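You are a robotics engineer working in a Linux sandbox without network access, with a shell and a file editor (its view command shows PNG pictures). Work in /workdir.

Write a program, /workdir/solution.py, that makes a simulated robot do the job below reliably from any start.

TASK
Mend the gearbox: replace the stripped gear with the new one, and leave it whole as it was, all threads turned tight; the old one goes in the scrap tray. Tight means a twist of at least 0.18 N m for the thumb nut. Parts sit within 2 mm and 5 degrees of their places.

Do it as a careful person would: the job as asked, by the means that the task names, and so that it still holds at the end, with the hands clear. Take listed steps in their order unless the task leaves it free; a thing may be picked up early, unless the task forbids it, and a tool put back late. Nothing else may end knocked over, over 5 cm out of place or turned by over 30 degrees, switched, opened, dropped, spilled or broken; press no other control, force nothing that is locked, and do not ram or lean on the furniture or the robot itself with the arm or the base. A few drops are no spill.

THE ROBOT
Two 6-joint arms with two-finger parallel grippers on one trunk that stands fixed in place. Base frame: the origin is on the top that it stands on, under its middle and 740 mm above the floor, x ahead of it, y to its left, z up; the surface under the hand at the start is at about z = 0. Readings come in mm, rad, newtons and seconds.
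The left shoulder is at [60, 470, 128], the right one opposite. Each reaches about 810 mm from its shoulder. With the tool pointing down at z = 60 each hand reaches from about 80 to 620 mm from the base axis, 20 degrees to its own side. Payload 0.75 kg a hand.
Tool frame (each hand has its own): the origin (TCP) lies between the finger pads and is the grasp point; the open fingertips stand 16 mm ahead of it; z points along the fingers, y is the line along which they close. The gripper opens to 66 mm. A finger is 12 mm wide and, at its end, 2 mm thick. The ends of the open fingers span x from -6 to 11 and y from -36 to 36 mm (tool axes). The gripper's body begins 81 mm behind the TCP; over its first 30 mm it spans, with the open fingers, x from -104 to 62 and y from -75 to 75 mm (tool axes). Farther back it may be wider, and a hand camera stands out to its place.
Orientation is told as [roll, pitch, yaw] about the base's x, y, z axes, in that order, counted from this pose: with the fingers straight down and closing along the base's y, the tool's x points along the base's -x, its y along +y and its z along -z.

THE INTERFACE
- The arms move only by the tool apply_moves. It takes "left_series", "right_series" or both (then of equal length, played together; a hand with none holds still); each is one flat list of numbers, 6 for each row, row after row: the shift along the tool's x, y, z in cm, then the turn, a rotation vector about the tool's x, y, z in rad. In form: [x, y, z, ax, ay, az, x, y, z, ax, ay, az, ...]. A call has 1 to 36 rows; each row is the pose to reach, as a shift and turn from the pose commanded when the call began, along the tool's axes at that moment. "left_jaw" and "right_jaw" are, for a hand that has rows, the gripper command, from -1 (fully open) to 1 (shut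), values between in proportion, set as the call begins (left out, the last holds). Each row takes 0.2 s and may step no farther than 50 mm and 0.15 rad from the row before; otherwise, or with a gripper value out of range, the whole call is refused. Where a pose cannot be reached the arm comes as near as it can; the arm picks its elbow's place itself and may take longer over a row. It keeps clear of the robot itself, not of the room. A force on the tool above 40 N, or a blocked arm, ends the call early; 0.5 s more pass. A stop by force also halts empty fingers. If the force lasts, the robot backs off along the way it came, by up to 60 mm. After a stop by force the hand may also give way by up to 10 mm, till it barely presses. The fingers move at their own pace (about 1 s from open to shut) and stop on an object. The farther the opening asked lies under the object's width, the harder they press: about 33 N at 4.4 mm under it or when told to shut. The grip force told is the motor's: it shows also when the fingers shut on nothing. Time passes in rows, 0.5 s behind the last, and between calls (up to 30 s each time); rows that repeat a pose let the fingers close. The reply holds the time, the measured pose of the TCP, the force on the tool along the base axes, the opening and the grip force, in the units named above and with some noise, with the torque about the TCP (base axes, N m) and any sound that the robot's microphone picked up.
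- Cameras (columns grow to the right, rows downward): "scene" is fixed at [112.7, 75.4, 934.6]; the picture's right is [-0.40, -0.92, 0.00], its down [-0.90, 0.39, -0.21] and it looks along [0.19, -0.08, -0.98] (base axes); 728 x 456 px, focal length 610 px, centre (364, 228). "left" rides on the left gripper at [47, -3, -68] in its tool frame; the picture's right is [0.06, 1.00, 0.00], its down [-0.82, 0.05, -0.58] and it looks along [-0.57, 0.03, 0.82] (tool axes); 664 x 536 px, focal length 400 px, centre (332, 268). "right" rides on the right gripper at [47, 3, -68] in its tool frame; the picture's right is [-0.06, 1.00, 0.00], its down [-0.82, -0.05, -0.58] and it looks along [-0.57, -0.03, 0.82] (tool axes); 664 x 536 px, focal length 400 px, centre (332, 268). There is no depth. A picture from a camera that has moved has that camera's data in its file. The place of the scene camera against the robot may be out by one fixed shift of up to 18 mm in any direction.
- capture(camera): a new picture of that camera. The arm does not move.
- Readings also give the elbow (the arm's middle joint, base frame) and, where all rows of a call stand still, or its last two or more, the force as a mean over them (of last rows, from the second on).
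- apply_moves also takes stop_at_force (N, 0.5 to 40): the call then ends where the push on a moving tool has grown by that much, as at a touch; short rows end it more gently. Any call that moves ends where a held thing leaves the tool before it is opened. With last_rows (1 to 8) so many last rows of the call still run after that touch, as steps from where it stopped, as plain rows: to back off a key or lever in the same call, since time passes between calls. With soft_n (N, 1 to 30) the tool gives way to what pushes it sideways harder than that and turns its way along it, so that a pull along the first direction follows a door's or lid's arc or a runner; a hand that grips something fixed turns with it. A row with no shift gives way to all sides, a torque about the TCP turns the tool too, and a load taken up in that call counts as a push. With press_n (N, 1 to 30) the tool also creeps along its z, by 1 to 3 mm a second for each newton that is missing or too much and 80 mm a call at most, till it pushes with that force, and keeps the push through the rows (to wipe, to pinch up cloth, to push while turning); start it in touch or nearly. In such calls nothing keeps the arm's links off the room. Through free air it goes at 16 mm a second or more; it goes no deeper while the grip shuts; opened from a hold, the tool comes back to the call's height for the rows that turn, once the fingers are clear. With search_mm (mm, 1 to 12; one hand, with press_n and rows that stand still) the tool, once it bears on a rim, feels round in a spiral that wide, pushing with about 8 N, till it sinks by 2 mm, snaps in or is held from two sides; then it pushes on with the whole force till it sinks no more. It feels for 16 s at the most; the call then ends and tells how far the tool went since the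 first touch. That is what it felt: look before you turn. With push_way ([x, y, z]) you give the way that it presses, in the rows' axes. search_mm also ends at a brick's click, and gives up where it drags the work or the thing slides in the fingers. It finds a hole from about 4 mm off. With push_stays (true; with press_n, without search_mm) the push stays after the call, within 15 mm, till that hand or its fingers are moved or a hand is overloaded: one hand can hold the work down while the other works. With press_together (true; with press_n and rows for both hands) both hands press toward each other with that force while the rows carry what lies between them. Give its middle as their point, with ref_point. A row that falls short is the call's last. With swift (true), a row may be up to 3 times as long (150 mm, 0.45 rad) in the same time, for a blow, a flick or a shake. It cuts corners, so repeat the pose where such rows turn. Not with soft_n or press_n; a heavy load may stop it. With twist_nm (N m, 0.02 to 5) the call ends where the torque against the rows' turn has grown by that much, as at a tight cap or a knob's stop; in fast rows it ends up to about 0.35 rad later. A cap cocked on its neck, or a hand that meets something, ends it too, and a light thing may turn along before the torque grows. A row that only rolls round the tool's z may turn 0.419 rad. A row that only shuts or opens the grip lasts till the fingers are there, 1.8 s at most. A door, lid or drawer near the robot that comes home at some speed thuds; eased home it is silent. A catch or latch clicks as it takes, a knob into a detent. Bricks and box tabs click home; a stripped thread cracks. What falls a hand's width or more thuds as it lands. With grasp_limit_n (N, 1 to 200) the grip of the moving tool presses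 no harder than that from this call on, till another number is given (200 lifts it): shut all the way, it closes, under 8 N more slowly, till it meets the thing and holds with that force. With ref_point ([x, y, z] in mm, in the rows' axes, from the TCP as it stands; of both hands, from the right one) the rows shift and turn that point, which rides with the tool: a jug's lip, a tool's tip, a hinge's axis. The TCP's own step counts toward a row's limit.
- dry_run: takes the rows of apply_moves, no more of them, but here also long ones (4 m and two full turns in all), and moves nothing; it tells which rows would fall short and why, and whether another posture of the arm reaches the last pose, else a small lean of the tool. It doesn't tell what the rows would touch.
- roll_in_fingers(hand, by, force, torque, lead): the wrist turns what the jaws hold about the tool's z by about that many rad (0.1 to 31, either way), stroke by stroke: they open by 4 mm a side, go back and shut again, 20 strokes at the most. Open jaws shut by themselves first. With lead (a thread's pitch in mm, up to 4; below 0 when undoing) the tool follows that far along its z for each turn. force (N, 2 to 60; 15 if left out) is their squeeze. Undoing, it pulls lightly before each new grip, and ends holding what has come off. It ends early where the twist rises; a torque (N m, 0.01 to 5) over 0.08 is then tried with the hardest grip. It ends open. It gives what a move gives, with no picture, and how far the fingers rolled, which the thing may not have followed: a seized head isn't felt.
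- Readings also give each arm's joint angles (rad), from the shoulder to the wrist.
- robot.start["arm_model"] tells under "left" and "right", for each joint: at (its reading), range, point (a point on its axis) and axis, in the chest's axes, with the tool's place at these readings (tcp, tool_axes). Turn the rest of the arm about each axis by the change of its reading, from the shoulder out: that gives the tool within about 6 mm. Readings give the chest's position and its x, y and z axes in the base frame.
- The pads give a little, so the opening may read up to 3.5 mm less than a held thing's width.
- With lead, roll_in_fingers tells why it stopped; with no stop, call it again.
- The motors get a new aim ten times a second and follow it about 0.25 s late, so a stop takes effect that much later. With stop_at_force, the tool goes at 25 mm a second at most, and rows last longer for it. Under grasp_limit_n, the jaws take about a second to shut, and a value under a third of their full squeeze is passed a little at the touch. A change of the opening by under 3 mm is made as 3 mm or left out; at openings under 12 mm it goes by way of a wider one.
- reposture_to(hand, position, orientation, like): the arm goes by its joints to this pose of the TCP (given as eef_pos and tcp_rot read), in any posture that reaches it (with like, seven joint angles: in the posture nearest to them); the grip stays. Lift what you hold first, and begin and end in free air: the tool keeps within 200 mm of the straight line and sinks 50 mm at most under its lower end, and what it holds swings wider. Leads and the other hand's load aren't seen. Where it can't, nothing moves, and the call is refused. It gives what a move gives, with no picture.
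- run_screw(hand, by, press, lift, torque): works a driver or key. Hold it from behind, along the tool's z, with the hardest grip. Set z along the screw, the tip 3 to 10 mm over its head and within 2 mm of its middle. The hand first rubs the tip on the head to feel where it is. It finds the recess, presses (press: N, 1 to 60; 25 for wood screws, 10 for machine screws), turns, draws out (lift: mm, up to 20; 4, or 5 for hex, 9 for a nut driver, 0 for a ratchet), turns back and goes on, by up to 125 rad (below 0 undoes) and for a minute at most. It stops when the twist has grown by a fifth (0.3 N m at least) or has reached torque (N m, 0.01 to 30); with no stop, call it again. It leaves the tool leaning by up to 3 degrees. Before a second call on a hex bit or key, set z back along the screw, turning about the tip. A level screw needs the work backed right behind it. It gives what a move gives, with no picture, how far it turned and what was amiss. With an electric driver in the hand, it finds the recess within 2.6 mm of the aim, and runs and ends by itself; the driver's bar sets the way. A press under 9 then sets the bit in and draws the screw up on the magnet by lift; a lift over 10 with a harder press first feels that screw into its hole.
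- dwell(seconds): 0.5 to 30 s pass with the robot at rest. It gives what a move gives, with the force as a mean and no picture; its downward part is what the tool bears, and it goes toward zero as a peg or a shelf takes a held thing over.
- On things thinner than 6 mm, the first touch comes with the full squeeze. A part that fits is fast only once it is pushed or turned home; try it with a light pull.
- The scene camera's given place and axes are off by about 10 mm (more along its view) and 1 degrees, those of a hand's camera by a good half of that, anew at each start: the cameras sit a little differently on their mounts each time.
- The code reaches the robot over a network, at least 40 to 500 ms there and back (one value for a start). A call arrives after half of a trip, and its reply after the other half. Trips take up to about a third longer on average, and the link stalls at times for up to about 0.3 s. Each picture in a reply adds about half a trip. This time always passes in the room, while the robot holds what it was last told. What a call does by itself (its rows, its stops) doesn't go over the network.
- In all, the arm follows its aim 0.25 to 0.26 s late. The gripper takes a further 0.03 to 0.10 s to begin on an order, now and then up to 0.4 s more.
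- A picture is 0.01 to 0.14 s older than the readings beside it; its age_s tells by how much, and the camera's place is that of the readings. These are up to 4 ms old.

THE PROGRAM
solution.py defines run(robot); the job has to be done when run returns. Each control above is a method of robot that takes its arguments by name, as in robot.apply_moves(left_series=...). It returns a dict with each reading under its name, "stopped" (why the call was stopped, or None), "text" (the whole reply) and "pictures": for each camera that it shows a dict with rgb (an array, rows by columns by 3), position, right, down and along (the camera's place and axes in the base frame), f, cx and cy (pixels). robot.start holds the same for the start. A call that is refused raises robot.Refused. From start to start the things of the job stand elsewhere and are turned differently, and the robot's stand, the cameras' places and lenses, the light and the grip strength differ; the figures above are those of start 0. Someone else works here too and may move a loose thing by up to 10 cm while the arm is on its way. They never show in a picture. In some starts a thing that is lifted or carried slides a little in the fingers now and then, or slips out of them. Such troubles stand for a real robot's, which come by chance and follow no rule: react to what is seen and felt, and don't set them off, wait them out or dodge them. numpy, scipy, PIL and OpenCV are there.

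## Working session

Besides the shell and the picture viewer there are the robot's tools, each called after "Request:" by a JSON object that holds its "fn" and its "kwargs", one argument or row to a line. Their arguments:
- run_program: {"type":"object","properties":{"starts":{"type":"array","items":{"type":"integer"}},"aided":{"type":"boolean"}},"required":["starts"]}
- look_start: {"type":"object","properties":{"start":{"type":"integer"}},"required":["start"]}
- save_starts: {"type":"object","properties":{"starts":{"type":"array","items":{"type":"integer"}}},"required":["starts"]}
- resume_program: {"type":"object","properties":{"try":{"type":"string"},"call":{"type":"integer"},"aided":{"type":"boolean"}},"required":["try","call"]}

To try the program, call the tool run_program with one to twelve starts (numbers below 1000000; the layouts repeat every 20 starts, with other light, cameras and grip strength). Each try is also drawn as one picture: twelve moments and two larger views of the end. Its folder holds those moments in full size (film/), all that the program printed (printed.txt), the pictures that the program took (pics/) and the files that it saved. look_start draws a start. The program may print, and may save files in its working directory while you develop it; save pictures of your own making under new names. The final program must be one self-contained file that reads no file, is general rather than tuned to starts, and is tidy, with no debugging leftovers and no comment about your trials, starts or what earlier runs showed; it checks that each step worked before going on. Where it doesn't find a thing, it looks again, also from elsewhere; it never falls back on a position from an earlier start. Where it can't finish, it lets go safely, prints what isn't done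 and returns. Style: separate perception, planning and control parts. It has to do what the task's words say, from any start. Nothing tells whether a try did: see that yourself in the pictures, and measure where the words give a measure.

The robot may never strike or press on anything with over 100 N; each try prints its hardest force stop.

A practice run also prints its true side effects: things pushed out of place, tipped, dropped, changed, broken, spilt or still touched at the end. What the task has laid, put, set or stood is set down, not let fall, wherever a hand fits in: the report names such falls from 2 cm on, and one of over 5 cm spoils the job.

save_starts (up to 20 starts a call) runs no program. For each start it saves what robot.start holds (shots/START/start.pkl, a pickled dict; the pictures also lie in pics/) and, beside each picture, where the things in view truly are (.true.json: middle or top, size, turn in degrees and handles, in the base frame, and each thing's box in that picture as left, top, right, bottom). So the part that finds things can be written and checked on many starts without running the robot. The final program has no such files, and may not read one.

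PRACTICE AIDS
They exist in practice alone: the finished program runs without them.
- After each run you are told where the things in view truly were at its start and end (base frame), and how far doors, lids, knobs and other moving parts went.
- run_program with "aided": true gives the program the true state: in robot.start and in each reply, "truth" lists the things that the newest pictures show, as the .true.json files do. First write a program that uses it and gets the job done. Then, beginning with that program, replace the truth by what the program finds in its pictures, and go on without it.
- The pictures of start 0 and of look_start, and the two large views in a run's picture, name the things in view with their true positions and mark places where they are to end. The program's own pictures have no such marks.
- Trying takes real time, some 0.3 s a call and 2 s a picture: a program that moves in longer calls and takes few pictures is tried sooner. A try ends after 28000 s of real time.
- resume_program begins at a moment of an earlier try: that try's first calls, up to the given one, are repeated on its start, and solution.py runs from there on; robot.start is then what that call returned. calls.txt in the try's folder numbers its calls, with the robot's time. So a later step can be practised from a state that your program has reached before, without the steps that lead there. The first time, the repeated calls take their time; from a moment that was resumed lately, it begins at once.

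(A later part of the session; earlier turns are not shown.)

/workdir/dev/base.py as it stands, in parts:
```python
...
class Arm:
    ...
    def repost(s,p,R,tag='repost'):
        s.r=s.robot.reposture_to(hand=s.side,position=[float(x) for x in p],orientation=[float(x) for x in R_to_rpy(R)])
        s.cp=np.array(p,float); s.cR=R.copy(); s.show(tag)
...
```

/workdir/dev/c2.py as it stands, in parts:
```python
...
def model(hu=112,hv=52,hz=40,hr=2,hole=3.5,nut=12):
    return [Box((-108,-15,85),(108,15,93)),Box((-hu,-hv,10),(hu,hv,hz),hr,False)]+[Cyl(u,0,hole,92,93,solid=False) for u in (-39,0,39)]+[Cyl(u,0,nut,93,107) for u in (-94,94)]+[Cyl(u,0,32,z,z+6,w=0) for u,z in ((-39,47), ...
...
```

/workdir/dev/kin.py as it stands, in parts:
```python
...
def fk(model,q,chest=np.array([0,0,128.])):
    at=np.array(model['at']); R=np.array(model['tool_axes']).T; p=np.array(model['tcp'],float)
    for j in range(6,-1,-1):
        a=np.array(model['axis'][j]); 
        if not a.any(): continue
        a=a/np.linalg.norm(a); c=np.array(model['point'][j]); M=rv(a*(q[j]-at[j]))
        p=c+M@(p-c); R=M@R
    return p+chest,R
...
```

```bash
cd /workdir; mkdir -p src; cat > src/10_head.py <<'EOF'
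"""Mend the gearbox: swap the stripped gear for the new one and close the box again.

Lengths are in mm and angles in rad. A pose is a 4x4 matrix; a small change of
pose is a 6-vector (shift, then rotation vector).

  Geometry     poses and the arm's kinematics
  Perception   shapes of the things, edge fitting, self-calibration, search by colour
  Control      moves that allow for sag and friction, the gripper, threads
  Planning     which hand, which grasp, where to lay a part
  Job          the steps in their order, each one checked
"""
from dataclasses import dataclass, field

import cv2
import numpy as np
from scipy.spatial.transform import Rotation


# =====================================================================
# Geometry
# =====================================================================

X, Y, Z = np.eye(3)
TOOL_DOWN = np.diag([-1.0, 1.0, -1.0])


def unit(v):
    return v / np.linalg.norm(v, axis=-1, keepdims=True)


def wrapped(angle):
    return (angle + np.pi) % (2 * np.pi) - np.pi


def turn(vector):
    """Rotation matrix of a rotation vector."""
    return cv2.Rodrigues(np.asarray(vector, float))[0]


def turn_vector(matrix):
    return Rotation.from_matrix(matrix).as_rotvec()


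def turn_onto(a, b):
    """The least rotation that takes direction a to direction b."""
    axis = np.cross(a, b)
    size = np.linalg.norm(axis)
    if size < 1e-9:
        return np.eye(3) if np.dot(a, b) > 0 else turn(np.pi * X)
    return turn(axis / size * np.arctan2(size, np.dot(a, b)))


def pose(place=(0, 0, 0), axes=np.eye(3)):
    matrix = np.eye(4)
    matrix[:3, :3], matrix[:3, 3] = axes, place
    return matrix


def flat_pose(x, y, z=0.0, yaw=0.0):
    return pose((x, y, z), turn(yaw * Z))


def inverse(matrix):
    return pose(-matrix[:3, :3].T @ matrix[:3, 3], matrix[:3, :3].T)


def carry(matrix, points):
    """Points taken through a pose."""
    return np.asarray(points, float) @ matrix[:3, :3].T + matrix[:3, 3]


def shifted(matrix, shift):
    return pose(matrix[:3, 3] + shift, matrix[:3, :3])


def at_height(matrix, z):
    return shifted(matrix, (z - matrix[2, 3]) * Z)


def change(step):
    """The pose that stands for a small change."""
    return pose(step[:3], turn(step[3:]))


def change_between(old, new):
    """The small change, along old's own axes, that leads from old to new."""
    relative = inverse(old) @ new
    return np.r_[relative[:3, 3], turn_vector(relative[:3, :3])]


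def adjoint(matrix):
    """Takes a small change from a pose's own axes to those that it is given in."""
    axes = matrix[:3, :3]
    return np.block([[axes, np.cross(matrix[:3, 3], axes.T).T], [np.zeros((3, 3)), axes]])


def spread(*sigmas):
    return np.diag(np.square(np.asarray(sigmas, float)))


def yaw_of(matrix):
    return np.arctan2(matrix[1, 0], matrix[0, 0])


def tilt_of(matrix):
    return np.arccos(np.clip(matrix[2, 2], -1, 1))


class Chain:
    """Kinematics of one arm as its motors tell it."""

    def __init__(self, model, chest):
        self.used = [j for j, axis in enumerate(model["axis"]) if any(axis)]
        self.axes = unit(np.array(model["axis"], float)[self.used])
        self.points = np.array(model["point"], float)[self.used] + chest
        self.at = np.array(model["at"], float)[self.used]
        self.limits = np.array(model["range"], float)[self.used]
        tool_axes = Rotation.from_matrix(np.array(model["tool_axes"]).T).as_matrix()
        self.tool = pose(np.array(model["tcp"]) + chest, tool_axes)
        self.shoulder = self.points[1]
        self.wrist_length = np.linalg.norm(self.tool[:3, 3] - self.points[4])

    def forward(self, joints):
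        """The tool's pose, and how it moves (shift, turn; base axes) with each joint."""
        link, axes, points = np.eye(4), [], []
        for axis, point, angle in zip(self.axes, self.points, joints - self.at):
            axes.append(link[:3, :3] @ axis)
            points.append(link[:3, :3] @ point + link[:3, 3])
            rotation = turn(axis * angle)
            link = link @ pose(point - rotation @ point, rotation)
        tool = link @ self.tool
        return tool, np.c_[np.cross(axes, tool[:3, 3] - np.array(points)), axes].T

    def stretch(self, tool):
        """Distance from the shoulder to the wrist."""
        return np.linalg.norm(tool[:3, 3] - self.wrist_length * tool[:3, 2] - self.shoulder)

    def solve(self, target, seed):
        """Joint angles near seed that give the target pose, or come closest."""
        joints = np.array(seed, float)
        for _ in range(40):
            tool, rates = self.forward(joints)
            miss = np.r_[target[:3, 3] - tool[:3, 3], 200 * turn_vector(target[:3, :3] @ tool[:3, :3].T)]
            if np.abs(miss).max() < 0.01:
                break
            rates[3:] *= 200
            step = np.linalg.solve(rates.T @ rates + 4 * np.eye(6), rates.T @ miss)
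            joints += step * min(1.0, 0.3 / np.abs(step).max())
        return joints

    def posture(self, target):
        """Joint angles for a target pose, elbow up and the wrist's roll within half a turn."""
        seed = self.at.copy()
        wrist = target[:3, 3] - self.wrist_length * target[:3, 2]
        now, wanted = (self.points[4] - self.shoulder)[:2], (wrist - self.shoulder)[:2]
        seed[0] += self.axes[0, 2] * wrapped(np.arctan2(wanted[1], wanted[0]) - np.arctan2(now[1], now[0]))
        tool, rates = self.forward(seed)
        seed[5] += np.sign(rates[5, 5]) * wrapped(yaw_of(target) - yaw_of(tool))
        joints = self.solve(target, seed)
        joints[5] = wrapped(joints[5])
        return joints

EOF
cat > src/20_shapes.py <<'EOF'

# =====================================================================
# Perception: shapes
# =====================================================================
# A shape gives points on its edges with their directions, as seen from an eye,
# and tells which points it hides. All is in the frame of the thing it belongs to.

NO_EDGES = np.zeros((0, 3)), np.zeros((0, 3))


def joined(edges):
    edges = [NO_EDGES] + list(edges)
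    return np.vstack([e[0] for e in edges]), np.vstack([e[1] for e in edges])


def segment(a, b, gap):
    a, b = np.asarray(a, float), np.asarray(b, float)
    count = max(1, int(np.linalg.norm(b - a) / gap))
    share = (np.arange(count)[:, None] + 0.5) / count
    return a + share * (b - a), np.tile(unit(b - a), (count, 1))


def circle(middle, radius, gap):
    angles = np.linspace(0, 2 * np.pi, max(12, int(2 * np.pi * radius / gap)), endpoint=False)
    outward = np.c_[np.cos(angles), np.sin(angles), np.zeros_like(angles)]
    return np.asarray(middle) + radius * outward, np.cross(Z, outward)


def slab_span(eye, rays, low, high):
    """Where rays from the eye enter and leave the space between two bounds."""
    rays = np.where(np.abs(rays) < 1e-9, 1e-9, rays)
    a, b = (low - eye) / rays, (high - eye) / rays
    return np.minimum(a, b), np.maximum(a, b)


class Lines:
    """Edges that look the same from everywhere and hide nothing."""

    def __init__(self, *edges):
        self.fixed = joined(edges)

    def edges(self, eye):
        return self.fixed

    def hides(self, eye, points):
        return np.zeros(len(points), bool)


class Block:
    """A box, with rounded edges if radius is given. With shown false it only hides."""

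    def __init__(self, low, high, radius=0.0, shown=True):
        self.low, self.high = np.array(low, float), np.array(high, float)
        self.radius, self.shown = radius, shown

    def edges(self, eye):
        if not self.shown:
            return NO_EDGES
        bounds = {-1: self.low + self.radius, 1: self.high - self.radius}
        found = []
        for along, b, c in ((0, 1, 2), (1, 2, 0), (2, 0, 1)):
            for side_b, side_c in ((-1, -1), (-1, 1), (1, -1), (1, 1)):
                start = bounds[-1].copy()
                start[b], start[c] = bounds[side_b][b], bounds[side_c][c]
                end = start.copy()
                end[along] = bounds[1][along]
                view = eye - start
                faces_seen = int(view[b] * side_b > self.radius) + int(view[c] * side_c > self.radius)
                if faces_seen == 1 or (faces_seen == 2 and not self.radius):
                    outward = np.zeros(3)
                    outward[b], outward[c] = side_b * abs(view[c]), side_c * abs(view[b])
                    bulge = self.radius * unit(outward)
                    found.append(segment(start + bulge, end + bulge, 3.0))
        return joined(found)

    def hides(self, eye, points):
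        inset = 0.6 + 0.5 * self.radius
        enter, leave = slab_span(eye, points - eye, self.low + inset, self.high - inset)
        enter, leave = enter.max(1), leave.min(1)
        return (enter < leave) & (enter < 1) & (leave > 0)


class Rod:
    """An upright cylinder. shown names its edges that can be seen: top, foot, sides."""

    def __init__(self, x, y, radius, bottom, top, shown=("top", "sides")):
        self.middle, self.radius = np.array([x, y, 0.0]), radius
        self.bottom, self.top, self.shown = bottom, top, shown

    def edges(self, eye):
        found = []
        if "top" in self.shown:
            found.append(circle(self.middle + self.top * Z, self.radius, 1.5))
        if "foot" in self.shown:
            found.append(circle(self.middle + self.bottom * Z, self.radius, 1.5))
        away = (eye - self.middle)[:2]
        if "sides" in self.shown and np.linalg.norm(away) > 1.5 * self.radius:
            half = np.arccos(self.radius / np.linalg.norm(away))
            for angle in np.arctan2(away[1], away[0]) + np.array([-half, half]):
                foot = self.middle + self.radius * np.array([np.cos(angle), np.sin(angle), 0])
                found.append(segment(foot + self.bottom * Z, foot + self.top * Z, 1.5))
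        return joined(found)

    def hides(self, eye, points):
        rays, away = points - eye, (eye - self.middle)[:2]
        a, b = (rays[:, :2] ** 2).sum(1) + 1e-9, rays[:, :2] @ away
        square = b * b - a * (away @ away - (self.radius - 0.3) ** 2)
        root = np.sqrt(np.maximum(square, 0))
        enter, leave = slab_span(eye[2], rays[:, 2], self.bottom + 0.3, self.top - 0.3)
        enter, leave = np.maximum(enter, (-b - root) / a), np.minimum(leave, (root - b) / a)
        return (square > 0) & (enter < leave) & (enter < 1) & (leave > 0)


class Placed:
    """Shapes set at a pose. With shown false they only hide."""

    def __init__(self, shapes, where, shown=True):
        self.shapes, self.where, self.back, self.shown = shapes, where, inverse(where), shown

    def edges(self, eye):
        if not self.shown:
            return NO_EDGES
        points, ways = joined(shape.edges(carry(self.back, eye)) for shape in self.shapes)
        return carry(self.where, points), ways @ self.where[:3, :3].T

    def hides(self, eye, points):
        eye, points = carry(self.back, eye), carry(self.back, points)
        return np.any([shape.hides(eye, points) for shape in self.shapes], axis=0)

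EOF
cat > src/25_things.py <<'EOF'

# The gearbox's frame lies on the table under the middle of its bar, x along the bar
# toward the winch drum. A loose part's frame is at the middle of its underside.
BOARD_TOP = 10.0
PIN_GAP, STUD_X = 39.0, 94.0
POST_TOP, PIN_TOP, STUD_TOP = 85.0, 93.0, 105.0
WHEEL_RADIUS, WHEEL_TOP, PINION_RADIUS, GEAR_TOP, TEETH = 31.3, 6.0, 10.4, 20.0, 40
NUT_RADIUS, NUT_TOP = 12.25, 14.0
BAR_HALF = np.array([108.0, 15.0])
BAR_TOP = 8.0
FINGERTIP = 16.0

HOUSING = [
    Block((-113.2, -52.1, BOARD_TOP), (113.2, 52.1, 46.0), radius=4.8),
    Block((-55, 25, BOARD_TOP), (-23, 86, 56), shown=False),
    Block((110, -18, BOARD_TOP), (134, 18, 44), shown=False),
]
BAR = [
    Block((*-BAR_HALF, 0), (*BAR_HALF, BAR_TOP)),
    Lines(*(circle((x, 0, BAR_TOP), 3.35, 1.5) for x in (-PIN_GAP, 0, PIN_GAP))),
]
NUT = [Rod(0, 0, NUT_RADIUS, 0, NUT_TOP), Lines(circle((0, 0, NUT_TOP), 3.2, 1.0))]
GEAR = [
    Rod(0, 0, WHEEL_RADIUS - 1.3, 0, WHEEL_TOP, shown=("top",)),
    Rod(0, 0, PINION_RADIUS, WHEEL_TOP, GEAR_TOP, shown=()),
    Lines(circle((0, 0, GEAR_TOP), 2.9, 0.8)),
]

# Straight stretches of a finger's outline in the tool frame, y counted from its inner face.
FINGER_EDGES = np.array([[[13.63, 14.43, -12.65], [8.84, 3.79, 11.55]],
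                         [[6.40, 0.05, 16.00], [0.00, 0.00, 16.00]],
                         [[-4.34, 0.68, 9.35], [-19.80, 4.96, -32.60]]])
FINGER_COVER = np.array([[8.5, -0.3, 17], [-2, -0.3, 17], [-25, 6.0, -45], [-5, 90, -45], [21, 90, -28], [17, 22, -28]])


def on_both_fingers(points, opening):
    return [(points + (0, opening / 2, 0)) * (1, side, 1) for side in (-1, 1)]


def finger_shapes(opening):
    return [Lines(*(segment(a, b, 1.2) for finger in on_both_fingers(FINGER_EDGES, opening) for a, b in finger))]

EOF
cat > src/30_fit.py <<'EOF'

# =====================================================================
# Perception: fitting shapes to the edges in a picture
# =====================================================================

class Picture:
    def __init__(self, data):
        self.rgb = np.asarray(data["rgb"], np.uint8)
        self.focal, self.middle = data["f"], np.array([data["cx"], data["cy"]]) - 0.5
        axes = np.array([data["right"], data["down"], data["along"]], float).T
        self.camera = pose(data["position"], Rotation.from_matrix(axes).as_matrix())
        self.tones = cv2.GaussianBlur(np.sqrt(self.rgb.astype(np.float32) / 255), (0, 0), 0.7)
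        self.open = np.ones(self.rgb.shape[:2], np.uint8)

    def pixels(self, points):
        """Pixels of points in the camera's frame."""
        return points[..., :2] / np.maximum(points[..., 2:], 1.0) * self.focal + self.middle

    def cover_fingers(self, mount, opening):
        for outline in on_both_fingers(FINGER_COVER, opening):
            corners = self.pixels(carry(inverse(mount), outline))
            cv2.fillPoly(self.open, [corners.round().astype(np.int32)], 0)
        self.open = cv2.erode(self.open, np.ones((7, 7), np.uint8))

    def shows(self, points):
        """Which points, in the camera's frame, fall on an uncovered part of the picture."""
        spots = self.pixels(points).round().astype(int)
        inside = (points[:, 2] > 20) & np.all((spots > 3) & (spots < np.array(self.open.shape[::-1]) - 4), axis=1)
        inside[inside] = self.open[spots[inside, 1], spots[inside, 0]] > 0
        return inside

    def edges_across(self, spots, ways, reach):
        """Offsets and strengths of the edges met when going across each spot's way."""
        normals = ways[:, ::-1] * (1, -1)
        offsets = np.arange(-reach - 1, reach + 1.1, 0.5)
        profile = 0
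        for along in (-1.2, 0, 1.2):
            track = ((spots + along * ways)[:, None] + offsets[:, None] * normals[:, None]).astype(np.float32)
            profile = profile + cv2.remap(self.tones, track[..., 0], track[..., 1], cv2.INTER_CUBIC,
                                          borderMode=cv2.BORDER_REPLICATE) / 3
        slope = profile[:, 2:] - profile[:, :-2]
        grey = slope.mean(2, keepdims=True)
        slope = np.sqrt(grey[..., 0] ** 2 + 4 * ((slope - grey) ** 2).sum(2))
        before, here, after = slope[:, :-2], slope[:, 1:-1], slope[:, 2:]
        peak = (here > before) & (here >= after)
        exact = offsets[2:-2] + 0.25 * (before - after) / np.minimum(before - 2 * here + after, -1e-9)
        return normals, np.where(peak, exact, 0), peak * (here ** 2 / (here ** 2 + 0.02 ** 2)) ** 2


@dataclass
class Fit:
    seen: np.ndarray     # the thing's pose in the camera's frame
    doubt: np.ndarray    # its covariance, along the thing's own axes
    share: float         # the share of its visible outline that lies on edges
    count: int           # how many points of the outline are visible
    cost: float          # how far it lies from what was expected (squared, in sigmas)

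    @property
    def merit(self):
        return self.share - 0.002 * self.cost


def visible_edges(picture, shapes, seen):
    eye = inverse(seen)[:3, 3]
    points, ways = joined(shape.edges(eye) for shape in shapes)
    keep = picture.shows(carry(seen, points))
    points, ways = points[keep], ways[keep]
    keep = ~np.any([shape.hides(eye, points) for shape in shapes], axis=0)
    return points[keep], ways[keep]


def pixel_rates(picture, seen, points, normals):
    """How fast each point moves along its normal in the picture as the pose changes."""
    ahead = carry(seen, points)
    pull = np.c_[normals, -(normals * ahead[:, :2]).sum(1) / ahead[:, 2]] * picture.focal / ahead[:, 2:]
    pull = pull @ seen[:3, :3]
    return np.c_[pull, np.cross(points, pull)]


def refine(picture, shapes, expected, doubt, start, widths):
    """Draw the outline onto nearby edges, looking less far in each round."""
    seen, belief, clutter = start, np.linalg.inv(doubt), 0.15
    for width in widths:
        points, ways = visible_edges(picture, shapes, seen)
        if len(points) < 12:
            return Fit(expected, doubt, 0.0, 0, 0.0)
        spots = picture.pixels(carry(seen, points))
        ways = unit(picture.pixels(carry(seen, points + 0.01 * ways)) - spots + 1e-9)
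        normals, offsets, strengths = picture.edges_across(spots, ways, int(2.5 * width + 2))
        rates = pixel_rates(picture, seen, points, normals)
        gone, step = change_between(expected, seen), np.zeros(6)
        for _ in range(4):
            misses = offsets - (rates @ step)[:, None]
            votes = strengths * np.exp(-0.5 * (misses / width) ** 2)
            total = votes.sum(1) + clutter
            weights, pulls = votes.sum(1) / total, (votes * misses).sum(1) / total
            noise = 4 * width ** 2
            information = (rates.T * weights) @ rates / noise + belief
            step += np.linalg.solve(information, rates.T @ pulls / noise - belief @ (gone + step))
        seen = seen @ change(step)
    gone = change_between(expected, seen)
    return Fit(seen, np.linalg.inv(information), weights.mean() * (1 + clutter), len(points), gone @ belief @ gone)


def fit_shapes(picture, shapes, expected, doubt):
    """Best fit of the shapes near an expected pose; where that is vague, from several beginnings."""
    points, _ = visible_edges(picture, shapes, expected)
    if len(points) < 12:
        return Fit(expected, doubt, 0.0, 0, 0.0)
    root = np.linalg.cholesky(doubt)
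    rates = np.vstack([pixel_rates(picture, expected, points, np.tile(way, (len(points), 1))) for way in np.eye(2)])
    _, sizes, modes = np.linalg.svd(rates @ root / np.sqrt(len(points)), full_matrices=False)
    steps = [np.zeros(6)]
    for size, mode in zip(sizes[:3], modes[:3]):
        if size > 5:
            steps = [step + root @ mode * far for step in steps for far in (0, -1.5, 1.5)]
    widest = np.clip(0.8 * np.linalg.norm(sizes), 3, 12)
    widths = [w for w in (12, 8, 5.5, 4, 2.5, 1.5) if w <= widest + 1]
    fits = [refine(picture, shapes, expected, doubt, expected @ change(step), widths) for step in steps]
    best = max(fits, key=lambda fit: fit.merit)
    return refine(picture, shapes, expected, doubt, best.seen, (1.5, 1, 1))


# =====================================================================
# Perception: self-calibration
# =====================================================================

class Calibration:
    """Kalman filter over what the readings get wrong, and over the gearbox's place.

    For each arm it holds the joints' offsets, a shift of its foot, the camera's seat
    on the hand, and a small wobble of the hand that fades as the arm moves on.
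    """
    OFFSETS, FOOT, SEAT, WOBBLE = slice(0, 6), slice(6, 9), slice(9, 15), slice(15, 21)
    WOBBLE_SIGMAS = [0.3] * 3 + [0.002] * 3
    ARM_SIGMAS = ([0.015, 0.015, 0.015, 0.035, 0.035, 0.05] + [3.0] * 3
                  + [4.0, 4.0, 6.5] + [0.007] * 3 + WOBBLE_SIGMAS)
    GEARBOX = slice(42, 45)

    def __init__(self, chains, mounts):
        self.chains, self.mounts = chains, mounts
        self.slots = {side: slice(21 * k, 21 * k + 21) for k, side in enumerate(chains)}
        self.state = np.zeros(45)
        self.doubt = spread(*self.ARM_SIGMAS, *self.ARM_SIGMAS, 1, 1, 1)

    def tool(self, side, joints, state=None):
        """Where the tool truly is at these readings."""
        own = (self.state if state is None else state)[self.slots[side]]
        tool, _ = self.chains[side].forward(joints + own[self.OFFSETS])
        return shifted(tool, own[self.FOOT]) @ change(own[self.WOBBLE])

    def joints(self, side, tool, seed=None):
        """The readings at which the tool truly has this pose."""
        own, chain = self.state[self.slots[side]], self.chains[side]
        target = shifted(tool @ inverse(change(own[self.WOBBLE])), -own[self.FOOT])
        true = chain.posture(target) if seed is None else chain.solve(target, seed + own[self.OFFSETS])
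        return true - own[self.OFFSETS]

    def mount(self, side, state=None):
        """The camera's pose in the tool frame."""
        own = (self.state if state is None else state)[self.slots[side]]
        return self.mounts[side] @ change(own[self.SEAT])

    def camera(self, side, joints, state=None):
        return self.tool(side, joints, state) @ self.mount(side, state)

    def gearbox(self, state=None):
        x, y, yaw = (self.state if state is None else state)[self.GEARBOX]
        return flat_pose(x, y, 0, yaw)

    def put_gearbox(self, x, y, yaw, sigma):
        self.state[self.GEARBOX] = x, y, yaw
        self.doubt[self.GEARBOX], self.doubt[:, self.GEARBOX] = 0, 0
        self.doubt[self.GEARBOX, self.GEARBOX] = spread(sigma, sigma, sigma / 150)

    def arm_moved(self, side, distance):
        index = np.arange(45)[self.slots[side]][self.WOBBLE]
        kept = np.exp(-distance / 150)
        self.state[index] *= kept
        self.doubt[index] *= kept
        self.doubt[:, index] *= kept
        self.doubt[index, index] += (1 - kept ** 2) * np.square(self.WOBBLE_SIGMAS)

    def _rates(self, predict, state):
        here = predict(state)
        return np.array([change_between(here, predict(state + step)) / 1e-4 for step in 1e-4 * np.eye(45)]).T

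    def expect(self, predict):
        """The pose that predict(state) gives, and its covariance."""
        rates = self._rates(predict, self.state)
        return predict(self.state), rates @ self.doubt @ rates.T + spread(*[0.03] * 3, *[2e-4] * 3)

    def learn(self, predict, expected_doubt, fit):
        """Take in a fit that was made with expect(predict) as its prior."""
        state = self.state
        for _ in range(3):
            rates = self._rates(predict, state)
            doubt = rates @ self.doubt @ rates.T + spread(*[0.03] * 3, *[2e-4] * 3)
            gain = self.doubt @ rates.T @ np.linalg.inv(doubt)
            state = self.state + gain @ (change_between(predict(state), fit.seen) + rates @ (state - self.state))
        news = np.linalg.inv(fit.doubt) - np.linalg.inv(expected_doubt)
        self.state = state
        self.doubt = self.doubt - gain @ (doubt - np.linalg.inv(np.linalg.inv(doubt) + news)) @ gain.T
        self.doubt = (self.doubt + self.doubt.T) / 2

EOF
cat > src/50_control.py <<'EOF'

# =====================================================================
# Control
# =====================================================================

class Setback(Exception):
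    """A step did not work."""


def read_pose(reply, side):
    return pose(reply[side + "_eef_pos"], Rotation.from_euler("xyz", reply[side + "_tcp_rot"]).as_matrix() @ TOOL_DOWN)


def numbers(values):
    return [round(float(v), 5) for v in np.ravel(values)]


class Arm:
    """One arm, steered by where its tool truly is.

    Each joint rests short of its command by its sag and by friction against its last
    motion. The commands allow for both, and the friction's share is learnt as it goes.
    """
    SAG = np.array([0, 42, 32, 35, 0, 0]) * 1e-6        # rad for each mm of lever
    FRICTION = np.array([5, 13, 9, 2, 3, 7]) * 1e-3
    FINE = np.array([0.4, 0.7, 0.6, 1.5, 1.5, 2.5]) * 1e-3
    FULL_OPENING = 66.0

    def __init__(self, robot, side, calibration):
        self.robot, self.side, self.calibration = robot, side, calibration
        self.chain = calibration.chains[side]
        self.lag = {1: -self.FRICTION.copy(), -1: self.FRICTION.copy()}
        self.way = np.ones(6, int)
        self.joints = self.chain.at.copy()
        self._read(robot.start)
        self.command = self.joints - self._sag(self.joints)
        self.in_step = False

    @property
    def tool(self):
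        return self.calibration.tool(self.side, self.joints)

    @property
    def opening(self):
        return self.reply[self.side + "_gripper_width"]

    def _read(self, reply):
        before = self.joints
        self.reply = reply
        seed = np.array(reply[self.side + "_joint angles"])[self.chain.used]
        self.joints = self.chain.solve(read_pose(reply, self.side), seed)
        self.calibration.arm_moved(self.side, np.abs(self.joints - before) @ (400, 400, 300, 200, 200, 60))

    def _sag(self, joints):
        return -self.SAG * self.chain.forward(joints)[1][2]

    def _command_for(self, joints, way):
        return joints - self._sag(joints) - np.where(way > 0, self.lag[1], self.lag[-1])

    def _play(self, commands, opening=None, **options):
        """Send joint commands as rows; tell whether they all ran."""
        for first in range(0, len(commands), 36):
            batch = commands[first:first + 36]
            origin = self.chain.forward(self.command)[0]
            rows = np.array([change_between(origin, self.chain.forward(command)[0]) for command in batch])
            order = {self.side + "_series": numbers(rows / (10, 10, 10, 1, 1, 1)), **options}
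            if opening is not None:
                order[self.side + "_jaw"] = float(np.clip(1 - 2 * opening / self.FULL_OPENING, -1, 1))
            self._read(self.robot.apply_moves(**order))
            self.command = batch[-1]
            if self.reply["stopped"]:
                self.lose_step()
                return False
        return True

    def lose_step(self):
        """The robot has changed the command by itself; go on from a guess."""
        self.command = self.joints - self._sag(self.joints)
        self.in_step = False

    def regain_step(self):
        """In free air, give the command anew in absolute terms."""
        command = self.joints - self._sag(self.joints)
        target = self.chain.forward(command)[0]
        angles = Rotation.from_matrix(target[:3, :3] @ TOOL_DOWN.T).as_euler("xyz")
        like = np.zeros(7)
        like[self.chain.used] = command
        self._read(self.robot.reposture_to(hand=self.side, position=numbers(target[:3, 3]),
                                           orientation=numbers(angles), like=numbers(like)))
        self.command, self.in_step = command, True

    def _line(self, goal, pace):
        """Readings along a straight line to the goal's readings, easing in and out."""
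        start, end = self.chain.forward(self.joints)[0], self.chain.forward(goal)[0]
        length = np.linalg.norm(end[:3, 3] - start[:3, 3])
        swing = max(np.abs(goal - self.joints).max(), np.linalg.norm(change_between(start, end)[3:]))
        count = int(np.ceil(1.5 * max(length / pace, swing / 0.12))) + 1
        path = []
        for time in np.arange(1, count + 1) / count:
            share = time * time * (3 - 2 * time)
            seed = self.joints + share * (goal - self.joints)
            place = start[:3, 3] + share * (end[:3, 3] - start[:3, 3])
            path.append(self.chain.solve(pose(place, self.chain.forward(seed)[0][:3, :3]), seed))
        return path

    def _follow(self, path, rest=1, **options):
        """Drive the joints along a path of readings; tell which of them were driven at its end."""
        commands, anchor, way = [], self.joints.copy(), self.way.copy()
        command = self.command.copy()
        for joints in path:
            driven = np.abs(joints - anchor) > self.FINE
            way[driven], anchor[driven] = np.sign(joints - anchor)[driven], joints[driven]
            moved = anchor != self.joints
            command = np.where(moved, self._command_for(joints, way), command)
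            commands.append(command)
        self.way = way
        return moved & self._play(commands + commands[-1:] * rest, **options)

    def move(self, target, pace=35.0, learn=True, **options):
        """Take the tool along a straight line to a true pose, at most pace mm in a row."""
        goal = self.calibration.joints(self.side, target)
        before = self.joints
        driven = self._follow(self._line(goal, pace), **options)
        if learn and self.in_step:
            lag = self.joints - self.command - self._sag(self.joints)
            plausible = np.abs(lag) < 2.2 * self.FRICTION + 0.006
            dragged = (np.abs(self.joints - before) > 2 * self.FINE) | ((goal - self.joints) * self.way > 0)
            for way in (1, -1):
                update = driven & plausible & dragged & (self.way == way)
                self.lag[way][update] += 0.7 * (lag - self.lag[way])[update]

    def miss(self, target):
        """Distance and angle by which the tool is off a true pose."""
        step = change_between(self.tool, target)
        return np.linalg.norm(step[:3]), np.linalg.norm(step[3:])

    def settle(self, target, within=0.6, tries=6):
        """In free air, close in on a true pose."""
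        for _ in range(tries):
            distance, angle = self.miss(target)
            if distance < within and angle < 0.01 * within:
                break
            self.move(target, pace=12.0)

    def set_opening(self, opening, rows=5, **options):
        self._play([self.command] * rows, opening=opening, **options)

    def look(self):
        picture = Picture(self.robot.capture(camera=self.side)["pictures"][self.side])
        picture.camera = self.calibration.camera(self.side, self.joints)
        return picture

EOF
```

```text
(no output)
```

```bash
cd /workdir; ls -la . src dev runs; wc -l src/* dev/*.py
```

```text
.:
total 40
drwxr-xr-x  8 agent agent 4096 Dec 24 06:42 .
drwxr-xr-x 22 root  root  4096 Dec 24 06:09 ..
drwxr-xr-x  2 agent agent 4096 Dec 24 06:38 dev
drwxr-xr-x  2 agent agent 4096 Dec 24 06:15 pics
drwxr-xr-x  9 agent agent 4096 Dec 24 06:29 runs
drwxr-xr-x 22 agent agent 4096 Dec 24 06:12 shots
-rw-r--r--  1 agent agent 3469 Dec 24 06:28 solution.py
drwxr-xr-x  2 agent agent 4096 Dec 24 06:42 src
drwxr-xr-x  3 agent agent 4096 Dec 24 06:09 start0

dev:
total 1540
drwxr-xr-x 2 agent agent    4096 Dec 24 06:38 .
drwxr-xr-x 8 agent agent    4096 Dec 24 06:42 ..
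-rw-r--r-- 1 agent agent     521 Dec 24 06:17 an2.py
-rw-r--r-- 1 agent agent    1478 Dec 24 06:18 an3.py
-rw-r--r-- 1 agent agent    1166 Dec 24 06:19 an4.py
-rw-r--r-- 1 agent agent    1251 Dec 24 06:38 an5.py
-rw-r--r-- 1 agent agent    2187 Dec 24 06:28 base.py
-rw-r--r-- 1 agent agent     524 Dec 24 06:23 c1.py
-rw-r--r-- 1 agent agent    1356 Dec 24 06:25 c2.py
-rw-r--r-- 1 agent agent    1828 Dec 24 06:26 c3.py
-rw-r--r-- 1 agent agent    2378 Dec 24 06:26 c4.py
-rw-r--r-- 1 agent agent    2832 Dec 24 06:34 c5.py
-rw-r--r-- 1 agent agent     614 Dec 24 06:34 c6.py
-rw-r--r-- 1 agent agent     747 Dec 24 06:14 e1.py
-rw-r--r-- 1 agent agent     557 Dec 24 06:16 e2.py
-rw-r--r-- 1 agent agent     988 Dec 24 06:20 e3.py
-rw-r--r-- 1 agent agent    1282 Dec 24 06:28 e4.py
-rw-r--r-- 1 agent agent    4928 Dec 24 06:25 eng0.py
-rw-r--r-- 1 agent agent     372 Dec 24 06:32 f1.py
-rw-r--r-- 1 agent agent    3422 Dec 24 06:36 f2.py
-rw-r--r-- 1 agent agent    3370 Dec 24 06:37 f3.py
-rw-r--r-- 1 agent agent     294 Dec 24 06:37 finger.pkl
-rw-r--r-- 1 agent agent 1462841 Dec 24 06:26 fit0.pkl
-rw-r--r-- 1 agent agent     946 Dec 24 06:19 kin.py
-rw-r--r-- 1 agent agent     665 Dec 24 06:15 mont.py
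-rw-r--r-- 1 agent agent     797 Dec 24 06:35 mounts.pkl
-rw-r--r-- 1 agent agent    1589 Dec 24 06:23 vis0.py

runs:
total 36
drwxr-xr-x 9 agent agent 4096 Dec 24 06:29 .
drwxr-xr-x 8 agent agent 4096 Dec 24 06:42 ..
drwxr-xr-x 4 agent agent 4096 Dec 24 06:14 002_start0
drwxr-xr-x 4 agent agent 4096 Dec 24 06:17 003_start0
drwxr-xr-x 4 agent agent 4096 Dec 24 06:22 004_start0
drwxr-xr-x 4 agent agent 4096 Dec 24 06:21 004_start8
drwxr-xr-x 4 agent agent 4096 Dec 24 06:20 004_start9
drwxr-xr-x 4 agent agent 4096 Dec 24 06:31 005_start0
drwxr-xr-x 4 agent agent 4096 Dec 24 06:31 005_start13

src:
total 48
drwxr-xr-x 2 agent agent  4096 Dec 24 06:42 .
drwxr-xr-x 8 agent agent  4096 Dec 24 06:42 ..
-rw-r--r-- 1 agent agent  5629 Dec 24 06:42 10_head.py
-rw-r--r-- 1 agent agent  5409 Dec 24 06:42 20_shapes.py
-rw-r--r-- 1 agent agent  1758 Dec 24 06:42 25_things.py
-rw-r--r-- 1 agent agent 10341 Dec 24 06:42 30_fit.py
-rw-r--r-- 1 agent agent  6849 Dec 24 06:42 50_control.py
  162 src/10_head.py
  129 src/20_shapes.py
   42 src/25_things.py
  205 src/30_fit.py
  152 src/50_control.py
   10 dev/an2.py
   28 dev/an3.py
   24 dev/an4.py
   23 dev/an5.py
   43 dev/base.py
    9 dev/c1.py
   21 dev/c2.py
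   32 dev/c3.py
   39 dev/c4.py
   45 dev/c5.py
   13 dev/c6.py
   18 dev/e1.py
   16 dev/e2.py
   20 dev/e3.py
   27 dev/e4.py
   82 dev/eng0.py
    8 dev/f1.py
   50 dev/f2.py
   56 dev/f3.py
   22 dev/kin.py
   14 dev/mont.py
   33 dev/vis0.py
 1323 total
```

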